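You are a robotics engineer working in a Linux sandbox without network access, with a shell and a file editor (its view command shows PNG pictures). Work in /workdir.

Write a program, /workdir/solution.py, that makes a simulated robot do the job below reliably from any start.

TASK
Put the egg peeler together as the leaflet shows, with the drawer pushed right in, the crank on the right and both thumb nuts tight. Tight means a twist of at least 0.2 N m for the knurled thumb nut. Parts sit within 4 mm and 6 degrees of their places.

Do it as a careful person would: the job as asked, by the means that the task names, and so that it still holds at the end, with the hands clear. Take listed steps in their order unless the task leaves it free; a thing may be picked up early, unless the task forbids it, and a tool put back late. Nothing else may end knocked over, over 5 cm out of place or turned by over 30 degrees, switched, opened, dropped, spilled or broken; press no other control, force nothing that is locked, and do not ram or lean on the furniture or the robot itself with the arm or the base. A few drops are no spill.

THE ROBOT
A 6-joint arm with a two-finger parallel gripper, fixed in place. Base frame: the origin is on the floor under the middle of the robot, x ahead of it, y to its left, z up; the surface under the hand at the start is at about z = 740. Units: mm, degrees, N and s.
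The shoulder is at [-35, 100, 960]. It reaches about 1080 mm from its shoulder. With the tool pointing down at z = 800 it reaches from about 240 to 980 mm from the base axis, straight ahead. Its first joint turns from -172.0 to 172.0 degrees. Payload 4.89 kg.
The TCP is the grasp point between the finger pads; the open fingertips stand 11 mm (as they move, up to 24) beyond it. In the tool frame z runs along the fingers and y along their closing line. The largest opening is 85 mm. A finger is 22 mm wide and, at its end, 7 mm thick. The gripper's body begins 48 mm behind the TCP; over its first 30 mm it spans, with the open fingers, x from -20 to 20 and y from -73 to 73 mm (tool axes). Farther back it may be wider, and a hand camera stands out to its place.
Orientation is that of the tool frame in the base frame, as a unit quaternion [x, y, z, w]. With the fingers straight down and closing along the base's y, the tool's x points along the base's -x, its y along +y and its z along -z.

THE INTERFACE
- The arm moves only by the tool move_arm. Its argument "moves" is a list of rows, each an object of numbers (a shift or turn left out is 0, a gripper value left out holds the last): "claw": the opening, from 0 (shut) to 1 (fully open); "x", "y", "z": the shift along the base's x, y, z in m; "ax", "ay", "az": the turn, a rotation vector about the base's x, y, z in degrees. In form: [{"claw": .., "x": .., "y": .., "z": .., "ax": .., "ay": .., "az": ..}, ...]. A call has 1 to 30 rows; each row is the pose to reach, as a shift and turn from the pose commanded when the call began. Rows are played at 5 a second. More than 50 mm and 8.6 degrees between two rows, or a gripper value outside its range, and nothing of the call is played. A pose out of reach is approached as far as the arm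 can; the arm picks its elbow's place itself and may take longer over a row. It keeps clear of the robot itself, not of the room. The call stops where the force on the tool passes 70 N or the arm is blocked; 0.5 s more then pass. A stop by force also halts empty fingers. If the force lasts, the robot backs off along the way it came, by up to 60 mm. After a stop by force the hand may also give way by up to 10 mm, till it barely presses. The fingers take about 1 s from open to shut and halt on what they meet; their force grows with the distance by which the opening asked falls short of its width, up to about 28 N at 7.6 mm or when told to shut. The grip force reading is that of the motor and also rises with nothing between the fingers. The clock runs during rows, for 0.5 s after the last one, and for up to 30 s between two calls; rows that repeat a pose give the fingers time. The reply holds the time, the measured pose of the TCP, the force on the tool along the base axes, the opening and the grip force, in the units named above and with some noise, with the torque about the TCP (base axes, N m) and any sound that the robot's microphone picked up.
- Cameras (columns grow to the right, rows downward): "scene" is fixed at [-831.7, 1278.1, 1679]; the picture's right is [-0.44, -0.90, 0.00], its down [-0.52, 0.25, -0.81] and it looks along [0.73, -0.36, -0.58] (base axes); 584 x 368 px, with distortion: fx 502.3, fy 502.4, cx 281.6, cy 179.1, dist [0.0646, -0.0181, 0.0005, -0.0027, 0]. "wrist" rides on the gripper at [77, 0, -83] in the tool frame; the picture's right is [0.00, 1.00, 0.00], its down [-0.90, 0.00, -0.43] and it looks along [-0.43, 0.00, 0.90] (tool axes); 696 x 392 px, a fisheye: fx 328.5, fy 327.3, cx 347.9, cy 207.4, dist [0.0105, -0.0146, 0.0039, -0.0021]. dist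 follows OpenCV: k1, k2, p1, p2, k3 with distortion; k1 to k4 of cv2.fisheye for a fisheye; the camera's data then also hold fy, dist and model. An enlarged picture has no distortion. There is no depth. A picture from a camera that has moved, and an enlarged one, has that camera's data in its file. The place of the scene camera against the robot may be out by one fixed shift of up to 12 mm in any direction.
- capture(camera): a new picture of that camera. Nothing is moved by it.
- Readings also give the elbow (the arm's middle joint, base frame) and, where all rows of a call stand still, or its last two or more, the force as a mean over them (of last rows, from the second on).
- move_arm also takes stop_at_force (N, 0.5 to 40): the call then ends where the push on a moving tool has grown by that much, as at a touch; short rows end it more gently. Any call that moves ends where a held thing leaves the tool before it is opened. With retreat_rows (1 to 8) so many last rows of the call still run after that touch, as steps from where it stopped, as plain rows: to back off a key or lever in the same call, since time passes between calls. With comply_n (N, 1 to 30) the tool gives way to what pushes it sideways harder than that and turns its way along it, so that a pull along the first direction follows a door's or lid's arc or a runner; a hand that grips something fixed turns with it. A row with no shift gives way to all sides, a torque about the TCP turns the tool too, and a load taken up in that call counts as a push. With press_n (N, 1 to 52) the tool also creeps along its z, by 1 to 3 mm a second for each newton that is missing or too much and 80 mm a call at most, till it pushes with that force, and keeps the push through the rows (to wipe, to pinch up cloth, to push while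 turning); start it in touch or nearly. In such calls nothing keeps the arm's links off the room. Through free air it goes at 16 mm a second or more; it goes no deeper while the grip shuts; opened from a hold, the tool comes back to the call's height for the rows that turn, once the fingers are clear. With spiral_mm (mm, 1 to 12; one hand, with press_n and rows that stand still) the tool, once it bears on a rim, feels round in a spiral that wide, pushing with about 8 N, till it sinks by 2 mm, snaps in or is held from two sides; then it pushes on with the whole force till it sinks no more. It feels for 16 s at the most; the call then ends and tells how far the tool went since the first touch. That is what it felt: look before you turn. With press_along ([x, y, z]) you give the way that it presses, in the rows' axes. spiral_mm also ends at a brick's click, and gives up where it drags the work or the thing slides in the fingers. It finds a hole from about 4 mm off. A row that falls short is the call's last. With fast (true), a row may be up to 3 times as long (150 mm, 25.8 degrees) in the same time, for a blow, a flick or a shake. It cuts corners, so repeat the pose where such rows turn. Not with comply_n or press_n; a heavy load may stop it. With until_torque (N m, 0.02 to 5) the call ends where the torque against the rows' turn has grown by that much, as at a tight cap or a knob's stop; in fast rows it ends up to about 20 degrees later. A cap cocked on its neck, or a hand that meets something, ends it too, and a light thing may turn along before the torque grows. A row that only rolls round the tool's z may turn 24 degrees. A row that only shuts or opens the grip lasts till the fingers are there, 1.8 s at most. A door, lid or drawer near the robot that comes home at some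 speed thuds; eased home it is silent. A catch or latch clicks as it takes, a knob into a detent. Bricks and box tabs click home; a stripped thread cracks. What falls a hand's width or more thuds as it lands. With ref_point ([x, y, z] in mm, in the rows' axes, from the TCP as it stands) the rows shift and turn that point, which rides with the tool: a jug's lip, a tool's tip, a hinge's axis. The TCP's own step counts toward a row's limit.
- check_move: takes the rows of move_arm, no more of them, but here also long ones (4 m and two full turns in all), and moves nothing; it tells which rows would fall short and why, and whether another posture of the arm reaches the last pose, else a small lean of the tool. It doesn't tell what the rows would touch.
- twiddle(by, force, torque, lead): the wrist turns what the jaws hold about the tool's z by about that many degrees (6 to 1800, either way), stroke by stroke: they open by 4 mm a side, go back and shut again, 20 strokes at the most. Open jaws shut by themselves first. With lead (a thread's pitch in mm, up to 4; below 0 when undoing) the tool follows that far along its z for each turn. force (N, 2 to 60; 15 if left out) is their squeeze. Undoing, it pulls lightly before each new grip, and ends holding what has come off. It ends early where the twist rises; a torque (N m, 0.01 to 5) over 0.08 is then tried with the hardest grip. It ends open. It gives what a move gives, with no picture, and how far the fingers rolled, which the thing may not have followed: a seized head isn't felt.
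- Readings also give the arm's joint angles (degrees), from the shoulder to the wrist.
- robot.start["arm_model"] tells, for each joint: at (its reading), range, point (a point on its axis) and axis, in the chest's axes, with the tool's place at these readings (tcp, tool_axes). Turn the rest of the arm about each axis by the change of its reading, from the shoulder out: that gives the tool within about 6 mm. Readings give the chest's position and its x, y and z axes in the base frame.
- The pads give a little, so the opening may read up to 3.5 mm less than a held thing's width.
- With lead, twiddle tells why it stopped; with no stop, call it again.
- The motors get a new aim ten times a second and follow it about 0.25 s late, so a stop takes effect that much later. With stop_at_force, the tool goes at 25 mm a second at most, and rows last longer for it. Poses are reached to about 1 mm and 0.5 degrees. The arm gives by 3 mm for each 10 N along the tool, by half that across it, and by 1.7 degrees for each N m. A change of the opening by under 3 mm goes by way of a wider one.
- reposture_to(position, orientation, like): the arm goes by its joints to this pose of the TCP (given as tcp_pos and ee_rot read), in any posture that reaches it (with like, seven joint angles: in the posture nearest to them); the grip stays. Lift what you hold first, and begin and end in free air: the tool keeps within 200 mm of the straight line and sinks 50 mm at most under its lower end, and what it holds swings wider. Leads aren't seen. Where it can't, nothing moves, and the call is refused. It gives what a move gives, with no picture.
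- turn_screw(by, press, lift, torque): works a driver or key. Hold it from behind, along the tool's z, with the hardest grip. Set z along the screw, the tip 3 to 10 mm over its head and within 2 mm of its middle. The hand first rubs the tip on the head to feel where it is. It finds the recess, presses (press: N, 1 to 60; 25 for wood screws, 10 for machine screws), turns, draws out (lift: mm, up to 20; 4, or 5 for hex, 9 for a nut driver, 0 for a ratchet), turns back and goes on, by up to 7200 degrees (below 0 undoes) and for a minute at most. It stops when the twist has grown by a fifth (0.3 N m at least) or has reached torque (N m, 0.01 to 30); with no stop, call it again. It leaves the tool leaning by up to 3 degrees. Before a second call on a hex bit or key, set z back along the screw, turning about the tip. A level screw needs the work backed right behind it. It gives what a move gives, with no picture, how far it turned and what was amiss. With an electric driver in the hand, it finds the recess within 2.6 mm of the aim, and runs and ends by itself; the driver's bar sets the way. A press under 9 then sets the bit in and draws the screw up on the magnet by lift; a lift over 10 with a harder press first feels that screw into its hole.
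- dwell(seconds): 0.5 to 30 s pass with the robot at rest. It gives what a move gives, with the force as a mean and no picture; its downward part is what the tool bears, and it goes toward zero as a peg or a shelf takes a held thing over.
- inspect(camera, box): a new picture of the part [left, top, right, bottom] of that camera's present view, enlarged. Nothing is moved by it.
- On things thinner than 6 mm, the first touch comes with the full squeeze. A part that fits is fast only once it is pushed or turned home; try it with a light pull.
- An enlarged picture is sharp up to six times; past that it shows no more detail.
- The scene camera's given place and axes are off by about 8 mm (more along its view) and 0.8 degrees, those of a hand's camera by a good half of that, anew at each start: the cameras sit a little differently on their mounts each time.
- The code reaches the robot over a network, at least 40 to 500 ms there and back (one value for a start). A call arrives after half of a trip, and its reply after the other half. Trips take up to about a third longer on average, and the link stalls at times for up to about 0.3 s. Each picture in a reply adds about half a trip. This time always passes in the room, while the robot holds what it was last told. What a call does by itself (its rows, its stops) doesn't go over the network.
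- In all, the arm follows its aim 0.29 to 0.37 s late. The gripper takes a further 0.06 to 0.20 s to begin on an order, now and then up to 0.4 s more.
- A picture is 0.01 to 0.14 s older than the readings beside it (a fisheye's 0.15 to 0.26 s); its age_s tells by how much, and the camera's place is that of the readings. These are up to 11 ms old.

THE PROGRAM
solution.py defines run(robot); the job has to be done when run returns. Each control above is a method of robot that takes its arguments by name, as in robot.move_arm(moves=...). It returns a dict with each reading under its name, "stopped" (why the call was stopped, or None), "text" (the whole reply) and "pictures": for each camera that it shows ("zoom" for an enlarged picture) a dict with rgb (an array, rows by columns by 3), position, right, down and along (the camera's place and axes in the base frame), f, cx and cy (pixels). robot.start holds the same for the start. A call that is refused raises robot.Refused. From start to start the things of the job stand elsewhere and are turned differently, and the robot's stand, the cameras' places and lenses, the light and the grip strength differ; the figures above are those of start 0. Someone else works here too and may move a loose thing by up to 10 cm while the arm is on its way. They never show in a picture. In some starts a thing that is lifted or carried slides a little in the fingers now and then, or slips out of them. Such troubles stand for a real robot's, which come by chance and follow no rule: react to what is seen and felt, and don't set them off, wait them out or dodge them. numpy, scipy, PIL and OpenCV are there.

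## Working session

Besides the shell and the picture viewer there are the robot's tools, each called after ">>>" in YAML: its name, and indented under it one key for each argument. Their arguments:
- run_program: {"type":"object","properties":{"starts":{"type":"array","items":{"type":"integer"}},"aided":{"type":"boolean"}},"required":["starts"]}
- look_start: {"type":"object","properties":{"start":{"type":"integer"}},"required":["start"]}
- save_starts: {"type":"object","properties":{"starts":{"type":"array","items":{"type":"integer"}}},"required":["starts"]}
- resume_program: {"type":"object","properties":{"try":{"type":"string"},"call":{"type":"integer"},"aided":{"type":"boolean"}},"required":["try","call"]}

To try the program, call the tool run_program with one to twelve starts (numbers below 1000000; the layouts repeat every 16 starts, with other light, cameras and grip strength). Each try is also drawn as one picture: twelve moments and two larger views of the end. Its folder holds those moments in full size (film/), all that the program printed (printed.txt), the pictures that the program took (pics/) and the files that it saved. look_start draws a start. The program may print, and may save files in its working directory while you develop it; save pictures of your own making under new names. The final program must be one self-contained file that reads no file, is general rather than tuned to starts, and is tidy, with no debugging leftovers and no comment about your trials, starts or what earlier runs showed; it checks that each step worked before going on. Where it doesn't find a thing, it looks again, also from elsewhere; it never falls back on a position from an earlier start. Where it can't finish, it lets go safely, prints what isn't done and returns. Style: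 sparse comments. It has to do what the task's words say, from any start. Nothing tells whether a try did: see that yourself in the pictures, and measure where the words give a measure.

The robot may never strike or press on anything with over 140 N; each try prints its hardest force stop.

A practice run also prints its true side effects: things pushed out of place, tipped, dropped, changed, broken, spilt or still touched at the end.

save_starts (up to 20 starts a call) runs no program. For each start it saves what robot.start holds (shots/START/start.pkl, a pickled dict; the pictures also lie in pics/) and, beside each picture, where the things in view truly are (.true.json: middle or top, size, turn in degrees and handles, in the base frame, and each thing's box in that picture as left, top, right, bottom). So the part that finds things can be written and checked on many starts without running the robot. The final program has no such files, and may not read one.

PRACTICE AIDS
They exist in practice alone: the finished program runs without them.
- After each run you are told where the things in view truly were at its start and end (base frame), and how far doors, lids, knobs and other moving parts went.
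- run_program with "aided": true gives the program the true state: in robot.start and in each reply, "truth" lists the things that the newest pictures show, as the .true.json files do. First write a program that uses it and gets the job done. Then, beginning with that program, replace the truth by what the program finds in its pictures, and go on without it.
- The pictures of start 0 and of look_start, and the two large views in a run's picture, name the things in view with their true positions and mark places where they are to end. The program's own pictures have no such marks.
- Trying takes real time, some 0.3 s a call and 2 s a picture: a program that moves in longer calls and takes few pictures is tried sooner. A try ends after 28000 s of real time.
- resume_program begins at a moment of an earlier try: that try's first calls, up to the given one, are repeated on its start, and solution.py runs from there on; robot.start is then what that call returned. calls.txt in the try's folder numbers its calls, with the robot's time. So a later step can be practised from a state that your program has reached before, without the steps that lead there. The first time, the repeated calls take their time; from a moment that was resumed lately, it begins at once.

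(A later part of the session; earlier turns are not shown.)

```bash
cd /workdir && cat src/a_base.py src/b_shapes.py src/c_vision.py
```

```text
"""Puts the egg peeler together in the leaflet's order, guided by the hand camera and by touch.

Lengths are in mm and angles in degrees. Poses are 4 x 4 matrices. The frame's own axes are
x to the right, y to the back and z up.
"""
import itertools
import re

import cv2
import numpy as np
from scipy import fft, ndimage
from scipy.spatial import KDTree
from scipy.spatial.transform import Rotation

X, Y, Z = np.eye(3)


class Trouble(Exception):
    """A step did not work."""


def pose(x=0.0, y=0.0, z=0.0, yaw=0.0, pitch=0.0, roll=0.0):
    T = np.eye(4)
    T[:3, :3] = Rotation.from_euler('ZYX', [yaw, pitch, roll], degrees=True).as_matrix()
    T[:3, 3] = x, y, z
    return T


def twist(d):
    T = np.eye(4)
    T[:3, :3] = Rotation.from_rotvec(d[3:6], degrees=True).as_matrix()
    T[:3, 3] = d[:3]
    return T


def untwist(T):
    return np.r_[T[:3, 3], Rotation.from_matrix(T[:3, :3]).as_rotvec(degrees=True)]


def inv(T):
    return np.linalg.inv(T)


def apply(T, points):
    return np.asarray(points, float) @ T[:3, :3].T + T[:3, 3]


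def raised(T, dz):
    return pose(z=dz) @ T


def norm(v):
    return np.linalg.norm(v, axis=-1)


def unit(v):
    return v / (norm(v)[..., None] + 1e-12)


def wrap(angle):
    return (angle + 180.0) % 360.0 - 180.0


def bearing(v):
    return float(np.degrees(np.arctan2(v[1], v[0])))


def heading(T):
    return bearing(T[:, 0])


def direction(angle):
    return np.array([np.cos(np.radians(angle)), np.sin(np.radians(angle)), 0.0])


def tilt(T):
    return float(np.degrees(np.arccos(np.clip(T[2, 2], -1, 1))))


def lean(T):
    return min(tilt(T), 180 - tilt(T))


FINGERS_DOWN = np.diag([-1.0, 1.0, -1.0, 1.0])


def tool(point, yaw, pitch=0.0, roll=0.0):
    """Fingers down, the camera looking toward yaw; a pitch swings the fingertips that way."""
    return pose(*point, yaw, -pitch, roll) @ FINGERS_DOWN


def tool_angles(T):
    yaw, pitch, roll = Rotation.from_matrix((T @ FINGERS_DOWN)[:3, :3]).as_euler('ZYX', degrees=True)
    return np.array([yaw, -pitch, roll])


def upright(T):
    return tool(T[:3, 3], tool_angles(T)[0])


def tip_length(gap):
    """How far the fingertips stand beyond the TCP at this opening."""
    return float(np.interp(gap, [0, 17, 34, 51, 68, 85], [23.9, 24.4, 23.3, 20.8, 17.2, 11.1]))


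# ---------------------------------------------------------------- shapes

class Shape:
    """Edges that show in a picture, and the solids that hide them. Edges added while by_hue is set ignore shading."""

    def __init__(self, name, step=4.0):
        self.name, self.step, self.by_hue, self.hues = name, step, False, np.zeros(0, bool)
        self.points, self.tangents, self.radii = np.zeros((0, 3)), np.zeros((0, 3)), np.zeros(0)
        self.boxes, self.rods = [], []

    def curve(self, points, tangents, radius=0.0):
        self.points = np.vstack([self.points, points])
        self.tangents = np.vstack([self.tangents, unit(np.broadcast_to(tangents, np.shape(points)))])
        self.radii = np.r_[self.radii, np.full(len(points), radius)]
        self.hues = np.r_[self.hues, np.full(len(points), self.by_hue)]

    def line(self, a, b, radius=0.0, step=None):
        a, b = np.array(a, float), np.array(b, float)
        n = max(1, int(round(norm(b - a) / (step or self.step))))
        self.curve(a + np.outer((np.arange(n) + 0.5) / n, b - a), b - a, radius)

    def path(self, corners, step=None):
        for a, b in zip(corners, corners[1:]):
            self.line(a, b, step=step)

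    def ring(self, centre, radius, axes=(X, Y), span=(0, 360), tube=0.0, step=1.5):
        n = max(2, int(radius * np.radians(span[1] - span[0]) / step))
        t = np.radians(span[0] + (np.arange(n) + 0.5) / n * (span[1] - span[0]))[:, None]
        u, v = axes
        self.curve(centre + radius * (np.cos(t) * u + np.sin(t) * v), np.cos(t) * v - np.sin(t) * u, tube)

    def solid(self, x, y, z):
        self.boxes.append(np.sort(np.array([x, y, z], float), axis=1).T)

    def block(self, x, y, z, step=None):
        self.solid(x, y, z)
        for a, b in itertools.combinations(itertools.product(x, y, z), 2):
            if np.count_nonzero(np.subtract(a, b)) == 1:
                self.line(a, b, step=step)

    def rod(self, a, b, radius, step=None):
        self.rods.append((np.array(a, float), np.array(b, float), radius))
        self.line(a, b, radius, step)

    def hides(self, points, eye, skin=0.35):
        ray = eye - points
        ray[np.abs(ray) < 1e-9] = 1e-9
        hidden = np.zeros(len(points), bool)
        for low, high in self.boxes:
            t0, t1 = (low + skin - points) / ray, (high - skin - points) / ray
            hidden |= np.minimum(t0, t1).max(1).clip(0) < np.maximum(t0, t1).min(1).clip(None, 1)
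        for a, b, radius in self.rods:
            axis, length = unit(b - a), norm(b - a)
            h, dh = (points - a) @ axis, ray @ axis + 1e-9
            p, d = points - a - np.outer(h, axis), ray - np.outer(dh, axis)
            dd, pd = (d * d).sum(1) + 1e-9, (p * d).sum(1)
            root = np.sqrt((pd ** 2 - dd * ((p * p).sum(1) - (radius - skin) ** 2)).clip(0))
            t0, t1 = (skin - h) / dh, (length - skin - h) / dh
            first = np.maximum((-pd - root) / dd, np.minimum(t0, t1)).clip(0)
            hidden |= first < np.minimum((-pd + root) / dd, np.maximum(t0, t1)).clip(None, 1)
        return hidden

    def outline(self, eye):
        """The edge points seen from eye, with their tangents; a tube gives its two flanks."""
        tube = self.radii > 0
        centres, along, radius = self.points[tube], self.tangents[tube], self.radii[tube, None]
        toward = eye - centres
        toward -= along * (toward * along).sum(1, keepdims=True)
        sine = (radius / (norm(toward)[:, None] + 1e-9)).clip(0, 1)
        near = centres + radius * sine * unit(toward)
        side = radius * np.sqrt(1 - sine ** 2) * np.cross(along, unit(toward))
        points = np.vstack([self.points[~tube], near + side, near - side])
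        tangents = np.vstack([self.tangents[~tube], along, along])
        seen = ~self.hides(points, eye) & (np.abs((tangents * unit(eye - points)).sum(1)) < 0.96)
        return points[seen], tangents[seen], np.r_[self.hues[~tube], self.hues[tube], self.hues[tube]][seen]


class Turned:
    """A shape in other axes, so that a fit shifts and turns it along those."""

    def __init__(self, shape, local):
        self.shape, self.local, self.points = shape, local, apply(local, shape.points)

    def outline(self, eye):
        points, tangents, hues = self.shape.outline(apply(inv(self.local), eye))
        return apply(self.local, points), tangents @ self.local[:3, :3].T, hues


WALL_TOP, WALL_IN, WALL_OUT, HALF_DEPTH, FLOOR = 125.0, 103.0, 120.9, 64.9, 8.0
FRONT_TOP, BACK_TOP, PANEL_IN, OPENING_TOP = 98.0, 100.0, 61.2, 48.3
POST_X, POST_Y, STUD_TOP, PIN_TOP = 112.0, 55.0, 155.0, 145.0
ROLLER_Y, ROLLER_SLOT, SPIRAL_Y, SPIRAL_SLOT, SLOT_HALF = 16.5, 81.4, 39.0, 108.2, 4.6
GUARD_Y, GUARD_SEAT, CRANK, HUB_TOP = -40.0, 96.4, 45.0, 89.0


def frame_shape():
    s = Shape('frame', step=5.0)
    profile, teeth, start = [(-HALF_DEPTH, 0), (-HALF_DEPTH, WALL_TOP)], [], -HALF_DEPTH
    for y, bottom in ((-ROLLER_Y, ROLLER_SLOT), (ROLLER_Y, ROLLER_SLOT), (SPIRAL_Y, SPIRAL_SLOT)):
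        a, b = y - SLOT_HALF, y + SLOT_HALF
        profile += [(a - 2, WALL_TOP), (a, WALL_TOP - 3), (a, bottom), (b, bottom), (b, WALL_TOP - 3),
                    (b + 2, WALL_TOP)]
        teeth += [((start, a), WALL_TOP - 1), ((a - 1, b + 1), bottom)]
        start = b
    profile += [(HALF_DEPTH, WALL_TOP), (HALF_DEPTH, 0)]
    teeth.append(((start, HALF_DEPTH), WALL_TOP - 1))
    for side in (-1, 1):
        inner, outer, x = side * WALL_IN, side * WALL_OUT, side * POST_X
        s.path([(inner, y, z or BACK_TOP) for y, z in profile], step=3)
        s.path([(outer, y, z) for y, z in profile], step=3)
        for y, z in profile[1:-1]:
            if z != WALL_TOP - 3:
                s.line((inner, y, z), (outer, y, z), step=3)
        for span, top in teeth:
            s.solid((inner, outer), span, (0, top))
        for rib in (-1, 1):
            s.block((inner, side * 91), (GUARD_Y + rib * 2.6, GUARD_Y + rib * 5.4), (GUARD_SEAT - 3.4, WALL_TOP))
        s.rod((x, -POST_Y, WALL_TOP), (x, -POST_Y, STUD_TOP - 1), 2.9, 2)
        s.ring(np.array([x, -POST_Y, STUD_TOP]), 2.1)
        s.rod((x, POST_Y, WALL_TOP), (x, POST_Y, PIN_TOP - 4), 3.0, 2)
    for y, z in ((-HALF_DEPTH, OPENING_TOP), (-HALF_DEPTH, FRONT_TOP), (-PANEL_IN, FRONT_TOP),
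                 (PANEL_IN, BACK_TOP), (HALF_DEPTH, BACK_TOP)):
        s.line((-WALL_IN, y, z), (WALL_IN, y, z))
    span = (-WALL_IN, WALL_IN)
    s.solid(span, (-HALF_DEPTH, -PANEL_IN), (OPENING_TOP, FRONT_TOP))
    s.solid(span, (PANEL_IN, HALF_DEPTH), (0, BACK_TOP))
    s.solid(span, (-HALF_DEPTH, HALF_DEPTH), (0, FLOOR))
    return s


def drawer_shape():
    s, rim = Shape('shell drawer', step=5.0), 33.6
    for inset in (0.0, 2.5):
        for a, b in itertools.product((-1, 1), repeat=2):
            start = bearing((a, b)) - 45
            s.ring(np.array([92 * a, 53 * b, rim]), 8 - inset, span=(start, start + 90), step=3)
        for a in (-1, 1):
            s.line((-92, a * (61 - inset), rim), (92, a * (61 - inset), rim))
            s.line((a * (100 - inset), -53, rim), (a * (100 - inset), 53, rim))
    for a in (-1, 1):
        s.solid((-96, 96), (a * 58.5, a * 61), (0, rim))
        s.solid((a * 97.5, a * 100), (-57, 57), (0, rim))
    for z in (16, 26):
        for a, b in (((-18, -62), (-18, -80)), ((18, -62), (18, -80)), ((-17, -81), (17, -81))):
            s.line((*a, z), (*b, z), 2, 1.5)
    s.solid((-19.6, 19.6), (-82.6, -60), (14.4, 27.6))
    s.solid((-97, 97), (-58, 58), (0, 2.5))
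    return s


def roller_shape():
    s = Shape('rubber roller')
    for side in (-1, 1):
        s.rod((side * 98, 0, 0), (side * 118, 0, 0), 4.0, 2.5)
    s.by_hue = True
    s.rod((-98, 0, 0), (98, 0, 0), 15.0, 3)
    for side in (-1, 1):
        s.ring(side * 98 * X, 15.0, (Y, Z))
    return s


def spiral_shape():
    """The shaft lies along x with the crank at +x; the crank's arm points along -y."""
    s = Shape('feed spiral')
    s.rod((-118.5, 0, 0), (124.5, 0, 0), 3.5, 3)
    s.ring(-118.5 * X, 3.5, (Y, Z))
    x, rate, radius = np.arange(-91, 92, 1.5), 2 * np.pi / 37.2, 13.4
    t = x * rate + 1.62
    s.curve(np.c_[x, radius * np.cos(t), radius * np.sin(t)],
            np.c_[np.ones_like(x), -radius * rate * np.sin(t), radius * rate * np.cos(t)], 1.65)
    s.block((124.5, 128), (-51.5, 6.5), (-6.5, 6.5), 3)
    s.rod((138, -CRANK, 0), (164, -CRANK, 0), 8.7, 1.5)
    return s


def bar_shape():
    s = Shape('bearing bar', step=3.0)
    s.block((-65, 65), (-9, 9), (0, 16))
    for x, z in itertools.product((-POST_Y, 0, POST_Y), (0, 16)):
        s.ring(np.array([x, 0, z]), 3.6 if x else 4.4, step=1)
    return s


def nut_shape():
    s = Shape('thumb nut')
    s.rod((0, 0, 4), (0, 0, 14.5), 12.3, 1)
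    s.rod((0, 0, 0), (0, 0, 4.5), 6.5, 1.5)
    s.ring(14.7 * Z, 12.3)
    s.ring(4.2 * Z, 12.2, step=3)
    s.ring(0 * Z, 6.5)
    for z in (0, 14.7):
        s.ring(z * Z, 3.5, step=1)
    return s


def guard_shape():
    s = Shape('splash guard')
    s.block((-100, 100), (-1.8, 1.8), (0, 75), 4)
    for x in (-100, 100):
        s.line((x, -1, 75), (x, 1, 75), step=0.25)
    return s


def pipe_shape():
    s = Shape('spray pipe')
    for side in (-1, 1):
        s.rod((side * POST_X, 0, 0), (side * POST_X, 0, 56), 3.85, 2.5)
        s.rod((side * 11, 0, 68.3), (side * 100, 0, 68.3), 3.85)
        s.ring(np.array([side * 99.7, 0, 56]), 12.3, (side * X, Z), (0, 90), 3.85)
    s.rod((0, 0, 63), (0, 0, HUB_TOP), 9.6, 2)
    s.ring(HUB_TOP * Z, 9.6)
    s.ring(HUB_TOP * Z, 6.6, step=1)
    return s


def funnel_shape():
    s = Shape('water funnel')
    s.rod((0, 0, 33), (0, 0, 66), 26.3, 2)
    s.rod((0, 0, 0), (0, 0, 18), 5, 2)
    s.ring(66 * Z, 26.9, step=2.5)
    s.ring(66 * Z, 24.8, step=5)
    s.ring(33 * Z, 26.3, step=2.5)
    s.ring(0.5 * Z, 5)
    s.rods.append((27 * Z, 34 * Z, 17.0))
    return s


def hand_shape(gap):
    s, tip = Shape('hand'), tip_length(gap)
    for side in (-1, 1):
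        y = side * gap / 2
        s.solid((-12, 12), (y - side, y + side * 8), (tip - 40, tip + 1))
        s.solid((-9, 9), (y, y + side * 15), (tip - 50, tip - 5))
        s.solid((-16, 16), (y - side * 2, y + side * 30), (tip - 60, tip - 36))
        s.solid((-21, 21), (side * min(gap / 2, 14), side * 75), (-90, tip - 55))
        s.solid((-21, 21), (0, side * 75), (-90, -46))
    return s


FRAME, DRAWER, ROLLER, SPIRAL = frame_shape(), drawer_shape(), roller_shape(), spiral_shape()
BAR, NUT, GUARD, PIPE, FUNNEL = bar_shape(), nut_shape(), guard_shape(), pipe_shape(), funnel_shape()



def middle(shape):
    return (shape.points.min(0) + shape.points.max(0)) / 2 * (X if shape is SPIRAL else 1)


def rolled_over(shape, T, roll):
    return T @ pose(*middle(shape), roll=roll) @ pose(*-middle(shape))


def tipped(shape, pitch, roll=0):
    """A part that touches the table, tipped over by these angles."""
    T = pose(pitch=pitch, roll=roll) @ pose(*-middle(shape))
    return raised(T, -apply(T, shape.points[shape.radii == 0])[:, 2].min())


def levelled(shape, T):
    """The shape at T in level axes through its middle, with the pose of these axes."""
    axes = pose(*apply(T, middle(shape)), heading(T))
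    return Turned(shape, inv(axes) @ T), axes


def deviation(shape, T, P):
    """How far the shape at T is from P, with 1.5 degrees as 1 mm; turns about its own axis do not count."""
    axes = {ROLLER: [0], SPIRAL: [0], NUT: [2], FUNNEL: [2]}.get(shape, [0, 1, 2])
    turn = np.degrees(norm((T - P)[:3, axes].T).max())
    return max(norm(apply(T, middle(shape)) - apply(P, middle(shape))), turn / 1.5)

# ---------------------------------------------------------------- fitting shapes to pictures

CAMERA = np.array([[0, -0.9025, -0.4308, 77], [1, 0, 0, 0], [0, -0.4308, 0.9025, -83], [0, 0, 0, 1]])


class View:
    """A picture with its camera; mount is the error of the camera's seat, in its own axes."""

    def __init__(self, picture, tcp=None, gap=85.0, mount=np.eye(4)):
        self.rgb, self.hand, self.gap = np.asarray(picture['rgb']), None, gap
        self.given = np.eye(4)
        axes = np.array([picture['right'], picture['down'], picture['along']], float).T
        self.given[:3, :3], self.given[:3, 3] = Rotation.from_matrix(axes).as_matrix(), picture['position']
        if tcp is not None:
            self.hand = self.given @ inv(CAMERA)
            self.hand[:3, 3] = tcp
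            self.given = self.hand @ CAMERA
        self.focal = np.array([picture['f'], picture.get('fy', picture['f'])], float)
        self.centre = np.array([picture['cx'], picture['cy']], float)
        self.model, self.dist = picture.get('model'), picture.get('dist')
        self.T = self.given @ mount
        self.tones = np.log(cv2.GaussianBlur(self.rgb.astype(np.float32), (0, 0), 0.9) + 25)

    @property
    def eye(self):
        return self.T[:3, 3]

    def pixels(self, v):
        k = self.dist
        if self.model == 'fisheye':
            r = norm(v[..., :2]) + 1e-9
            t = np.arctan2(r, v[..., 2]).clip(0, 1.3)
            xy = v[..., :2] * (t * np.polyval([*k[3::-1], 1], t * t) / r)[..., None]
        else:
            xy = v[..., :2] / v[..., 2:].clip(1e-3)
            if self.model:
                xy = xy * np.polyval([k[1], k[0], 1], (xy * xy).sum(-1).clip(0, 1.5))[..., None]
        return xy * self.focal + self.centre

    def project(self, points):
        return self.pixels(apply(inv(self.T), points))

    def rays(self, uv):
        bent, k = (np.asarray(uv, float) - self.centre) / self.focal, self.dist
        size = r = norm(bent) + 1e-9
        if self.model:
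            for _ in range(5):
                r = size / np.polyval([*k[3::-1], 1] if self.model == 'fisheye' else [k[1], k[0], 1], r * r)
        t = r if self.model == 'fisheye' else np.arctan(r)
        return np.concatenate([bent * (np.sin(t) / size)[..., None], np.cos(t)[..., None]], -1) @ self.T[:3, :3].T

    def on_level(self, uv, z):
        rays = self.rays(uv)
        return self.eye + rays * ((z - self.eye[2]) / np.minimum(rays[..., 2], -0.02))[..., None]

    def inside(self, uv, margin=3.0):
        height, width = self.rgb.shape[:2]
        ok = (uv > margin).all(-1) & (uv[..., 0] < width - 1 - margin) & (uv[..., 1] < height - 1 - margin)
        return ok & (norm((uv - self.centre) / self.focal) < 1.0) if self.model == 'fisheye' else ok

    def hidden(self, points, others=()):
        hidden = np.zeros(len(points), bool)
        hand = [] if self.hand is None else [(hand_shape(self.gap), self.hand)]
        for shape, T in [*others, *hand]:
            hidden |= shape.hides(apply(inv(T), points), apply(inv(T), self.eye))
        return hidden


def sample(image, uv):
    uv = uv.astype(np.float32)
    return cv2.remap(image, uv[..., 0], uv[..., 1], cv2.INTER_LINEAR, borderMode=cv2.BORDER_REPLICATE)


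class Probes:
    """Edge strength across each visible edge point of a shape, and how the point moves with the pose."""

    def __init__(self, shape, T, view, reach, others=(), thin=1):
        points, tangents, hues = (a[::thin] for a in shape.outline(apply(inv(T), view.eye)))
        world = apply(T, points)
        keep = view.inside(view.project(world)) & ~view.hidden(world, others)
        points, tangents, hues = points[keep], tangents[keep], hues[keep]
        self.count = len(points)
        if not self.count:
            return
        M = inv(view.T) @ T
        local = apply(M, points)
        self.uv = view.pixels(local)
        along = unit(view.pixels(local + 0.1 * tangents @ M[:3, :3].T) - self.uv)
        self.across = along[:, ::-1] * [1, -1]
        slope = np.stack([((view.pixels(local + 0.01 * e) - self.uv) * self.across).sum(1) * 100
                          for e in (X, Y, Z)], 1)
        self.scale = norm(slope)
        own = slope @ M[:3, :3]
        self.by_pose = np.c_[own, np.radians(np.cross(points, own))]
        self.by_mount = -np.c_[slope, np.radians(np.cross(local, slope))]
        self.half = int(np.clip(reach * np.median(self.scale), 4, 150))
        steps = np.arange(-self.half - 1, self.half + 2)[None, :, None]
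        line = self.uv[:, None] + steps * self.across[:, None]
        strips = np.array([sample(view.tones, line + k * along[:, None]) for k in (-1.5, 0, 1.5)])
        strips[:, hues] = 2.5 * (strips[:, hues] - 0.9 * strips[:, hues].mean(-1, keepdims=True))
        a, b, c = strips
        mean = (a + b + c) / 3
        self.slope = norm(mean[:, 2:] - mean[:, :-2]) / 2
        clean = (self.slope - 0.5 * norm(c - a)[:, 1:-1] / 3).clip(0) * view.inside(line[:, 1:-1], 1)
        self.strength = clean ** 2 / (clean ** 2 + 0.022 ** 2)

    def offsets(self, spread):
        """The nearest good edge to each point, in pixels, and its weight."""
        g = self.slope
        peak = (g[:, 1:-1] >= g[:, :-2]) & (g[:, 1:-1] > g[:, 2:])
        steps = np.arange(1 - self.half, self.half)
        merit = peak * self.strength[:, 1:-1] * g[:, 1:-1] ** 0.3 / (1 + (steps / spread[:, None]) ** 2)
        rows, best = np.arange(self.count), merit.argmax(1)
        left, mid, right = (g[rows, best + k] for k in range(3))
        fine = (0.5 * (left - right) / (left - 2 * mid + right - 1e-9)).clip(-0.5, 0.5)
        return steps[best] + fine, self.strength[rows, best + 1] * peak[rows, best]


class Fit:
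    def __init__(self, T, support=0.0, count=0, sigma=np.full(6, np.inf), mount=None):
        self.T, self.support, self.count, self.sigma, self.mount = T, support, count, sigma, mount


def scan(shape, T, views, spans, steps, others=()):
    """The pose on a grid about T at which most edge points meet an edge."""
    grid = np.array(list(itertools.product(*(np.arange(-int(s / h), int(s / h) + 1) * h
                                             for s, h in zip(spans, steps)))), np.float32)
    lever = np.radians(norm(shape.points).max())
    reach, blur = norm(spans[:3]) + lever * norm(spans[3:]), 0.4 * max(steps[:3])
    total = np.zeros(len(grid))
    for view in views:
        p = Probes(shape, T, view, reach, others, max(1, len(shape.points) // 250))
        if p.count:
            width = max(1, int(round(blur * np.median(p.scale))))
            peaks = p.strength * (p.slope >= ndimage.maximum_filter1d(p.slope, 3, axis=1))
            soft = ndimage.gaussian_filter1d(ndimage.maximum_filter1d(peaks, 2 * width + 1, axis=1), width, axis=1)
            soft = np.pad(soft - 0.5 * ndimage.uniform_filter1d(soft, 12 * width + 1, axis=1), ((0, 0), (1, 1)))
            at = np.rint(grid @ p.by_pose.T.astype(np.float32) + p.half + 1).astype(np.int32).clip(0, 2 * p.half + 2)
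            total += soft[np.arange(p.count), at].sum(1)
    total -= 1e-3 * norm(grid)
    return T @ twist(grid[total.argmax()].astype(float))


def refine(shape, T, views, freedom, others=(), spreads=(2.0, 1.2, 0.7, 0.4, 0.3, 0.3), mount=None):
    """Least squares on the edges. freedom holds each axis's prior spread; a given mount is fitted too."""
    weight = 1 / np.maximum(np.r_[freedom, [8] * 3, [1] * 3], 1e-3) ** 2
    size, start, fit = 6 if mount is None else 12, T, Fit(T)
    for spread in spreads:
        rows, errors, weights, hits = [], [], [], []
        for view in views:
            p = Probes(shape, T, view, 3 * spread, others)
            if p.count:
                wide = np.maximum(spread * p.scale, 0.7)
                offset, good = p.offsets(wide)
                rows.append(np.c_[p.by_pose, p.by_mount][:, :size])
                errors.append(offset)
                weights.append(good / (1 + (offset / wide) ** 2) ** 2 / (4 * wide ** 2))
                hits.append(good * (np.abs(offset) < np.maximum(0.6 * p.scale, 1.0)))
        if not rows:
            return Fit(T)
        J, e, w, hit = map(np.concatenate, (rows, errors, weights, hits))
        drift = np.r_[untwist(inv(start) @ T), np.zeros(6) if mount is None else untwist(mount)]
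        H = J.T @ (J * w[:, None]) + np.diag(weight[:size])
        d = np.linalg.solve(H, J.T @ (w * e) - (weight * drift)[:size])
        T = T @ twist(d)
        if mount is not None:
            mount = mount @ twist(d[6:])
            for view in views:
                view.T = view.given @ mount
        fit = Fit(T, float(hit.mean()), len(hit), np.sqrt(np.diag(np.linalg.inv(H))), mount)
    return fit



def settle(shape, T, views, others=()):
    """The fit of a part that may lie any way up, from a rough pose."""
    level, axes = levelled(shape, T)
    levers = [norm(np.cross(level.points, axis)).max() for axis in (X, Y, Z)]
    steps = np.r_[1.2, 1.2, 2, np.degrees(1.5 / np.maximum(levers, 20))]
    for spans in ((4, 4, 3, 0, 0, 3), (0, 2, 3, 5, 3, 0), (3, 3, 0, 0, 0, 3)):
        axes = scan(level, axes, views, 1.01 * steps * spans, steps, others)
    fit = refine(level, axes, views, [4] * 3 + [8] * 3, others, (2, 1.5, 1.0, 0.7, 0.4, 0.3))
    fit.T = fit.T @ level.local
    return fit
```

```bash
cd /workdir && cat src/d_find.py
```

```text
# ---------------------------------------------------------------- finding things on the table

class Grid:
    def __init__(self, points, margin, cell):
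        points = np.asarray(points)[..., :2].reshape(-1, 2)
        self.cell, self.low = cell, points.min(0) - margin
        self.size = np.ceil((points.max(0) + margin - self.low) / cell).astype(int)
        self.xy = self.low + cell * np.stack(np.indices(self.size), -1)

    def level(self, z):
        return np.dstack([self.xy, np.full(self.size, z)])

    def index(self, points):
        i = np.rint((np.asarray(points)[..., :2] - self.low) / self.cell).astype(int).clip(0, self.size - 1)
        return i[..., 0], i[..., 1]

    def hull(self, points):
        mask = np.zeros(self.size, np.uint8)
        cells = np.rint((np.asarray(points)[:, :2] - self.low) / self.cell).astype(np.int32)
        return cv2.fillConvexPoly(mask, cv2.convexHull(cells[:, ::-1].copy()), 1) > 0

    def distance(self, mask):
        return ndimage.distance_transform_edt(~mask) * self.cell


def areas(mask):
    """For each cell of the mask, the size of its connected patch."""
    labels, _ = ndimage.label(mask)
    return np.bincount(labels.ravel())[labels] * mask


def disc(radius):
    return norm(np.stack(np.indices((2 * radius + 1,) * 2), -1) - radius) <= radius + 0.3


def rectangle(x, y):
    return np.array([(a, b, 0.0) for a, b in itertools.product(x, y)])


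def footprint(shape, T, margin=0.0):
    low, high = (shape.points - shape.radii[:, None]).min(0), (shape.points + shape.radii[:, None]).max(0)
    for a, b, _ in shape.rods:
        low, high = np.min([low, a, b], 0), np.max([high, a, b], 0)
    return apply(T, list(itertools.product(*zip(low - margin, high + margin))))


def tints(image):
    return np.dstack([image[..., 0] - image[..., 1], image[..., 2] - image[..., 1], image.mean(2)])


def paint(colours, low, high):
    """How well colours, as redness, blueness and lightness against the table's, lie in a range."""
    outside = np.maximum(np.subtract(low, colours), colours - high).clip(0) / [0.05, 0.07, 0.15]
    return (1 - norm(outside)).clip(0)


BLUE = (-0.5, 0.13, -0.7), (-0.18, 0.33, 0.4)
WHITE = (-0.06, -0.05, 0.17), (0.04, 0.1, 1.0)
CREAM = (0.01, -0.26, 0.0), (0.12, -0.12, 0.8)
DARK = (-0.08, -0.04, -1.6), (0.04, 0.1, -0.25)
BRASS = (-0.02, -1.3, -1.0), (0.28, -0.38, 0.7)
GREEN = (-0.4, -0.2, -0.6), (-0.07, 0.03, 0.4)
COPPER = (0.22, -0.6, -0.9), (0.6, -0.15, 0.3)
WOOD = (0.12, -0.45, -1.0), (0.4, -0.13, 0.5)
GREY = (-0.035, -0.06, -0.45), (0.06, 0.04, 0.6)
STEEL = (-0.06, -0.08, -2.0), (0.08, 0.08, 2.0)


class Kind:
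    """A sort of part: the heights and rolls at which it rests, and the level and spots by which it is found."""

    def __init__(self, shape, count, heights, level, colour, spots, period=180, least=0.25, rolls=(0,)):
        self.shape, self.count, self.heights, self.level = shape, count, heights, level
        self.colour, self.spots, self.period, self.least = colour, np.array(spots, float), period, least
        self.rests = [pose(z=np.mean(heights), roll=roll) for roll in rolls]
        self.on_table = pose(z=heights[0] * (shape in (ROLLER, SPIRAL)), roll=rolls[0])


def spots_along(xs, y, z):
    return [(x, y, z) for x in xs]


def spots_round(radius, z):
    return [radius * direction(a) + z * Z for a in range(0, 360, 45)]


HANDLE_SPOTS = spots_along((-30, -10, 0, 10, 30), -74, 28)
KINDS = {kind.shape: kind for kind in (
    Kind(FUNNEL, 1, (0, 5), 68.5, BRASS, spots_round(20, 66), 0),
    Kind(DRAWER, 1, (0,), 33.6, WHITE, spots_along((-50, 0, 50), -15, 30) + spots_along((-50, 0, 50), 15, 30)),
    Kind(ROLLER, 2, (15, 21.3), 18, CREAM, spots_along(range(-80, 81, 20), 0, 8)),
    Kind(PIPE, 1, (6,), 74.3, COPPER, spots_along((-90, -60, -30, 30, 60, 90), 0, 68.3)),
    Kind(GUARD, 1, (6,), 81, GREEN, spots_along(range(-80, 81, 20), 0, 55)),
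    Kind(BAR, 2, (0,), 16, DARK, spots_along((-40, -27, -14, 14, 27, 40), 0, 14), least=0.4),
    Kind(SPIRAL, 1, (15.5,), 15, DARK, spots_along((144, 151, 158), -CRANK, 0), 360, rolls=(8, 172)),
    Kind(NUT, 2, (0,), 14.7, BRASS, spots_round(8, 14), 0, 0.45))}


class Survey:
    """Whole pictures of the table from several places."""

    def __init__(self, views, table, middle):
        self.views, self.table, self.colours, self.clear = views, table, [], []
        for view in views:
            uv = np.stack(np.indices(view.rgb.shape[:2])[::-1], -1)
            far = view.on_level(uv[::4, ::4], table)
            hand = view.hidden(far.reshape(-1, 3)).reshape(far.shape[:2])
            clear = view.inside(uv) & ~ndimage.binary_dilation(hand).repeat(4, 0).repeat(4, 1)[:len(uv), :uv.shape[1]]
            colours = tints(view.tones)
            seen = clear[::4, ::4]
            near = norm(far - middle)[seen]
            grey = colours[::4, ::4][seen][near <= max(400, np.percentile(near, 15))]
            self.colours.append(colours - np.median(grey, 0))
            self.clear.append(clear.astype(np.float32))

    def mask(self, points):
        for view, clear in zip(self.views, self.clear):
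            uv = view.project(points).clip(-2000, 2000).astype(np.int32)
            cv2.fillConvexPoly(clear, cv2.convexHull(uv), 0)

    def layers(self, points):
        """Each picture's colours at the points, with how well it sees them."""
        for view, colours, clear in zip(self.views, self.colours, self.clear):
            uv = view.project(points)
            yield sample(colours, uv), sample(clear, uv) * (400 / norm(points - view.eye).clip(300)) ** 4

    def share(self, points, colour):
        good, total = 0.0, 0.02
        for colours, weight in self.layers(points):
            good, total = good + weight * paint(colours, *colour), total + weight
        return good / total

    def edges(self, grid, z):
        """Edges that lie on a level, as complex numbers of twice their normal's angle."""
        field, total = 0.0, 0.1
        for colours, weight in self.layers(grid.level(z)):
            gx, gy = np.gradient(colours * [1.3, 0.8, 1.0], axis=(0, 1))
            square = ((gx + 1j * gy) ** 2).sum(2)
            weight = ndimage.minimum_filter(weight, 3)
            field, total = field + weight * square / (np.abs(square) + 0.04 ** 2), total + weight
        return (field / total).astype(np.complex64)

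    def guesses(self, kind, grid, allowed, number):
        """The poses at which the part's outline from above best meets the edges and colours."""
        field = self.edges(grid, self.table + kind.level) * allowed
        height = apply(kind.rests[0], kind.spots)[:, 2].mean()
        colour = self.share(grid.level(self.table + height), kind.colour).astype(np.float32) * allowed
        maps = [np.ascontiguousarray(m) for m in (field.real, field.imag, colour)]
        best, which, poses = np.full(grid.size, -1.0, np.float32), np.zeros(grid.size, int), []
        for rest in kind.rests:
            points, tangents, _ = kind.shape.outline(apply(inv(rest), (1, 1, 3000)))
            level = (np.abs(apply(rest, points)[:, 2] - kind.level) < 15) & (np.abs(tangents @ rest[2, :3]) < 0.6)
            points, tangents = points[level], tangents[level]
            size = norm(points[:, :2]).max()
            half = int(size / grid.cell) + 3
            if not poses:
                shape = [fft.next_fast_len(n + half, True) for n in grid.size]
                maps = fft.rfft2(maps, shape)
            for yaw in np.arange(0, kind.period or 1e-3, np.degrees(1.4 * grid.cell / size)):
                T, stamp = pose(yaw=yaw) @ rest, np.zeros((3, *shape), np.float32)
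                angle = 2 * np.arctan2(*(tangents @ T[1::-1, :3].T).T)
                for layer, where, values in zip(stamp, (points, points, kind.spots),
                                                (-np.cos(angle), -np.sin(angle), 0.3)):
                    np.add.at(layer, tuple(-np.rint(apply(T, where)[:, :2] / grid.cell).astype(int).T),
                              values / len(where))
                score = fft.irfft2((maps * fft.rfft2(stamp)).sum(0), shape)[:grid.size[0], :grid.size[1]]
                which[score > best] = len(poses)
                best = np.maximum(best, score)
                poses.append(T)
        for _ in range(number):
            at = np.unravel_index(best.argmax(), best.shape)
            yield pose(*grid.xy[at], self.table) @ poses[which[at]]
            best[norm(grid.xy - grid.xy[at]) < 18] = -1

    def find(self, kind, grid, allowed, others=(), spare=2):
        """Fits of that sort of part, the likeliest first, each with its merit."""
        found = []
        for T in self.guesses(kind, grid, allowed, spare + kind.count):
            views = [view for view, clear in zip(self.views, self.clear) if sample(clear, view.project(T[None, None, :3, 3]))]
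            views = sorted(views, key=lambda view: norm(view.eye - T[:3, 3]))[:4]
            if kind.shape is DRAWER:
                T = max(T, T @ pose(yaw=180), key=lambda T: self.contrast(apply(T, HANDLE_SPOTS)))
            T = scan(kind.shape, T, views, (15, 4, 3, 0, 0, 2 * bool(kind.period)), (1.5, 1, 3, 1, 1, 1), others)
            T = refine(kind.shape, T, views, (3, 3, 3, 0.1, 0.1, 2), others, (1.5, 1.0)).T
            T[2, 3] = min(np.add(kind.heights, self.table), key=lambda z: abs(T[2, 3] + 1 - z))
            fit = refine(kind.shape, T, views, (3, 3, 0, 0.1, 0.1, 2), others, (1.0, 0.7))
            fit.merit = fit.support * (0.4 + 0.6 * self.share(apply(fit.T, kind.spots)[None], kind.colour).mean())
            found.append(fit)
        return sorted(found, key=lambda fit: -fit.merit)

    def parts(self, wanted, grid, allowed, others=()):
        """The (shape, pose) of the wanted shapes that are seen."""
        found, allowed = [], allowed.copy()
        for shape, kind in KINDS.items():
            left = wanted.count(shape)
            for fit in self.find(kind, grid, allowed, [*others, *found]) if left else ():
                if left and fit.merit > kind.least and allowed[grid.index(fit.T[:3, 3])]:
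                    found.append((shape, fit.T))
                    allowed &= ~grid.hull(footprint(shape, fit.T, 4))
                    left -= 1
        return found

    def steel(self, centre):
        """For each picture, how densely colourless edges lie."""
        for view, colours in zip(self.views, self.colours):
            edges = np.square(np.gradient(colours[..., 2])).sum(0)
            edges *= ndimage.minimum_filter(paint(colours, *STEEL), 7) / (edges + 0.03 ** 2)
            yield 1.5 * cv2.GaussianBlur(edges, (0, 0), 4 * view.focal[0] / norm(view.eye - centre))

    def agreement(self, maps, points):
        """The mean of the pictures' maps at the points, over those that see them."""
        votes, seen = 0.0, 0.0
        for view, values, clear in zip(self.views, maps, self.clear):
            uv = view.project(points)
            weight = sample(clear, uv) > 0
            votes, seen = votes + weight * sample(values.astype(np.float32), uv), seen + weight
        return votes / np.maximum(seen, 2.3)

    def seeds(self, kind, maps, grid, others):
        """Points at which the maps agree, away from known parts."""
        cells = np.vstack([grid.level(self.table + z)[::2, ::2] for z in range(2, 200, 4)])
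        seeds = cells[self.agreement(maps, cells) > 0.75]
        for shape, T in others:
            distance, nearest = KDTree(apply(T, shape.points)).query(seeds)
            seeds = seeds[distance > shape.radii[nearest] + (0 if shape is FRAME else 12 if shape is kind.shape else 8)]
        return seeds

    def tumbles(self, kind, seeds, number=16):
        """Poses, any way up, at which the part's edges meet edges of its colour: a random search from the seeds."""
        shape, random, fields = kind.shape, np.random.default_rng(0), []
        for colours, clear in zip(self.colours, self.clear):
            own = paint(colours, *kind.colour)
            gy, gx = np.gradient(np.dstack([colours, own]), axis=(0, 1))
            square = ((gx + 1j * gy) ** 2).sum(2)
            square *= ndimage.maximum_filter(own, 5) * clear / (np.abs(square) + 0.06 ** 2)
            fields.append(np.dstack([square.real, square.imag]).astype(np.float32))
        some = random.permutation(np.r_[:len(shape.points), np.flatnonzero(shape.radii)])[:70]
        points, flanks = shape.points[some] - middle(shape), (shape.radii[some] * random.choice([-1, 1], len(some)))[:, None]
        size, R = norm(points).max(), Rotation.random(4000, random_state=0).as_matrix()
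        centres = random.choice(seeds, len(R)) - np.einsum('nij,nj->ni', R, random.choice(points, len(R)))

        def merit(R, centres):
            world, tangents = points @ R.transpose(0, 2, 1) + centres[:, None], shape.tangents[some] @ R.transpose(0, 2, 1)
            total = -0.01 * (self.table - 3 - world[..., 2].min(1)).clip(0)
            for view, field in zip(self.views, soft):
                normals = np.cross(tangents, unit(world - view.eye))
                (u, v), (a, b) = (normals @ view.T[:3, :2]).T, sample(field, view.project(world + flanks * unit(normals))).T
                total += (a * (u * u - v * v) + 2 * b * u * v).mean(0)
            return total
        for blur in np.geomspace(0.06 * size + 1.5, 1.2, 4):
            soft = [cv2.GaussianBlur(field, (0, 0), blur * view.focal[0] / norm(view.eye - seeds.mean(0)))
                    for view, field in zip(self.views, fields)]
            best = merit(R, centres)
            for step in np.tile([2 * blur, blur, 0.5 * blur], 9):
                turned = Rotation.from_rotvec(random.normal(0, 1.3 * step / size, centres.shape)).as_matrix() @ R
                shifted = centres + random.normal(0, 0.7 * step, centres.shape)
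                score = merit(turned, shifted)
                better = score > best
                R[better], centres[better], best[better] = turned[better], shifted[better], score[better]
            order = np.argsort(-best)
            bins = np.rint(np.c_[centres / (0.25 * size), 2 * R[:, :, 2], 2 * R[:, :, 0] * bool(kind.period)])[order]
            order = order[np.sort(np.unique(bins, axis=0, return_index=True)[1])][:len(R) // 3]
            R, centres = R[order], centres[order]
        turns = Rotation.from_matrix(R[:number]).as_rotvec(degrees=True)
        return [twist(np.r_[centre, turn]) @ pose(*-middle(shape)) for centre, turn in zip(centres, turns)]

    def leanings(self, maps, seeds, others, number=3):
        """Poses of the spiral along straight rows of seeds, each turned and shifted till its handle lies on dark."""
        random, found = np.random.default_rng(0), []
        settings = np.array([flip @ pose(x, roll=roll) for flip in (pose(), pose(yaw=180))
                             for x in range(-60, 61, 3) for roll in range(0, 360, 10)])
        handles = np.array([apply(T, spots_along(range(135, 168, 8), -CRANK, 0)) for T in settings])
        while len(seeds) > 5 and len(found) < number:
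            a, b = random.choice(seeds, (2, 3000))
            lines = (a + b)[:, None] / 2 + unit(b - a)[:, None] * np.linspace(-100, 100, 21)[:, None]
            line = lines[(self.agreement(maps, lines).mean(1) * (norm(b - a) > 40)).argmax()]
            way = unit(line[-1] - line[0])
            T = pose(*line.mean(0), bearing(way), -np.degrees(np.arcsin(way[2])))
            T = T @ settings[self.share(apply(T, handles), DARK).mean(1).argmax()]
            found.append(scan(SPIRAL, T, self.views, (18, 3, 3, 0, 1.5, 1.5), (1.5, 1.5, 1.5, 1, 0.75, 0.75), others))
            seeds = seeds[norm(np.cross(seeds - line[0], way)) > 15]
        return found

    def seek(self, kind, centre, radius, others, hints=()):
        """The best fit of a part that may have fallen within the radius."""
        shape = kind.shape
        grid = Grid([centre], radius + norm(shape.points - middle(shape)).max(), 3)
        allowed = ~np.any([grid.hull(footprint(*thing)) for thing in others], 0)
        guesses = [*hints, *(fit.T for fit in self.find(kind, grid, allowed, others, 1))]
        maps = [*self.steel(centre)] if shape is SPIRAL else [paint(colours, *kind.colour) for colours in self.colours]
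        seeds = self.seeds(kind, maps, grid, others)
        if shape is SPIRAL:
            guesses += self.leanings(maps, seeds, others)
        elif len(seeds):
            rolls = {NUT: (0, 180), BAR: (0, 90)}.get(shape, (0,))
            guesses += [rolled_over(shape, T, roll) for T in self.tumbles(kind, seeds) for roll in rolls]
        fits = [settle(shape, T, self.views, others) for T in guesses]
        if shape is DRAWER:
            fits += [settle(shape, fit.T @ pose(yaw=180), self.views, others) for fit in fits if fit.support > 0.5]
        for fit in fits:
            colour = self.share(apply(fit.T, kind.spots)[None], kind.colour).mean()
            fit.merit = (fit.support - 0.3) * (0.2 + 0.8 * colour) * fit.count / len(shape.points) / len(self.views)
            points = apply(fit.T, shape.points)
            afloat = points[:, 2].min() > self.table + 26 and allowed[grid.index(points)].all()
            if afloat or any(other is shape and norm(apply(T - fit.T, middle(shape))) < 14 for other, T in others):
                fit.merit = -1.0
        self.fits = fits  #dev
        return max(fits, key=lambda fit: fit.merit)

    def bare(self, grid):
        """Where some picture shows a wide stretch of smooth grey table."""
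        votes = np.zeros(grid.size)
        for colours, weight in self.layers(grid.level(self.table)):
            gx, gy = np.gradient(colours, axis=(0, 1))
            smooth = (np.hypot(norm(gx), norm(gy)) < 0.045) & (paint(colours, *GREY) > 0.5)
            votes += areas(ndimage.binary_opening(smooth & (weight > 0.1))) * grid.cell ** 2 > 5000
        return votes > 0

    def screened(self, grid, boxes):
        """Where the boxes hide the table from all pictures that reach there."""
        reached, seen = np.zeros((2, *grid.size), bool)
        for view, (_, weight) in zip(self.views, self.layers(grid.level(self.table))):
            height = view.eye[2] - self.table
            shadows = [grid.hull(view.eye + (box - view.eye) * height / (view.eye[2] - box[:, 2:])) for box in boxes]
            reached |= weight > 0.1
            seen |= (weight > 0.1) & ~np.any(shadows, 0)
        return reached & ~seen

    def contrast(self, points):
        """How much lighter the middle points are than the two outer ones."""
        light, total = 0.0, 1e-3
        for colours, weight in self.layers(points[None]):
            light += weight.min() * (np.median(colours[0, 1:-1, 2]) - colours[0, [0, -1], 2].max())
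            total += weight.min()
        return light / total

    def frame(self, grid):
        """The rough place of the largest blue thing, if it has the frame's size; front and back are not told apart."""
        blue = np.min([self.share(grid.level(self.table + z), BLUE) for z in (5, 50, 95)], 0) > 0.45
        sizes = areas(ndimage.binary_opening(blue, iterations=3))
        if sizes.max() * grid.cell ** 2 < 0.5 * 4 * WALL_OUT * HALF_DEPTH:
            return None
        cells = grid.xy[sizes == sizes.max()]
        centre, (a, b), angle = cv2.minAreaRect(cells.astype(np.float32))
        return pose(*centre, self.table, angle + (0 if a > b else 90))


def place_frame(rough, view, reach=24):
    """The frame in one picture, from a rough guess."""
    fits = []
    for turn in (0, 180):
        T = scan(FRAME, rough @ pose(yaw=turn), [view], (reach, reach, 6, 0, 0, 12), (2.5, 2.5, 6, 1, 1, 1.5))
        fits.append(refine(FRAME, T, [view], (9, 9, 9, 1, 1, 3), spreads=(3, 2, 1.5, 1.0, 0.7, 0.4, 0.3)))
    return max(fits, key=lambda fit: fit.support)


def calibrate(rough, views, wide):
    """The frame's pose and the camera's seat, from pictures that look at the frame from different sides."""
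    first = max((place_frame(rough, view) for view in views[:3]), key=lambda fit: fit.support)
    rows, sides, good = [], [], []
    for view in views:
        T = scan(FRAME, first.T, [view], (18, 18, 12, 0, 0, 0), (2, 2, 3, 1, 1, 1))
        fit = refine(FRAME, T, [view], (9, 9, 9, 1, 1, 1), spreads=(2, 1.5, 1.0, 0.7, 0.4, 0.3))
        if fit.support > 0.7 * first.support:
            R, arm = view.given[:3, :3], fit.T[:3, 3] - view.eye
            rows.append(np.c_[np.eye(3), -R, np.radians(np.cross(arm, R.T).T)])
            sides.append(fit.T[:3, 3])
            good.append(view)
    if len(good) < 3:
        return Fit(first.T)
    prior = np.c_[np.zeros((6, 3)), np.diag([0.03] * 3 + [0.5] * 3)]
    d = np.linalg.lstsq(np.vstack([*rows, prior]), np.r_[np.ravel(sides), np.zeros(6)], rcond=None)[0]
    fit = Fit(pose(*d[:3], heading(first.T)), mount=twist(d[3:]))
    for used in (good, *[good + wide] * 4):
        for view in used:
            view.T = view.given @ fit.mount
        fit = refine(FRAME, fit.T, used, (5, 5, 5, 0.01, 0.01, 2), mount=fit.mount)
    return fit
```

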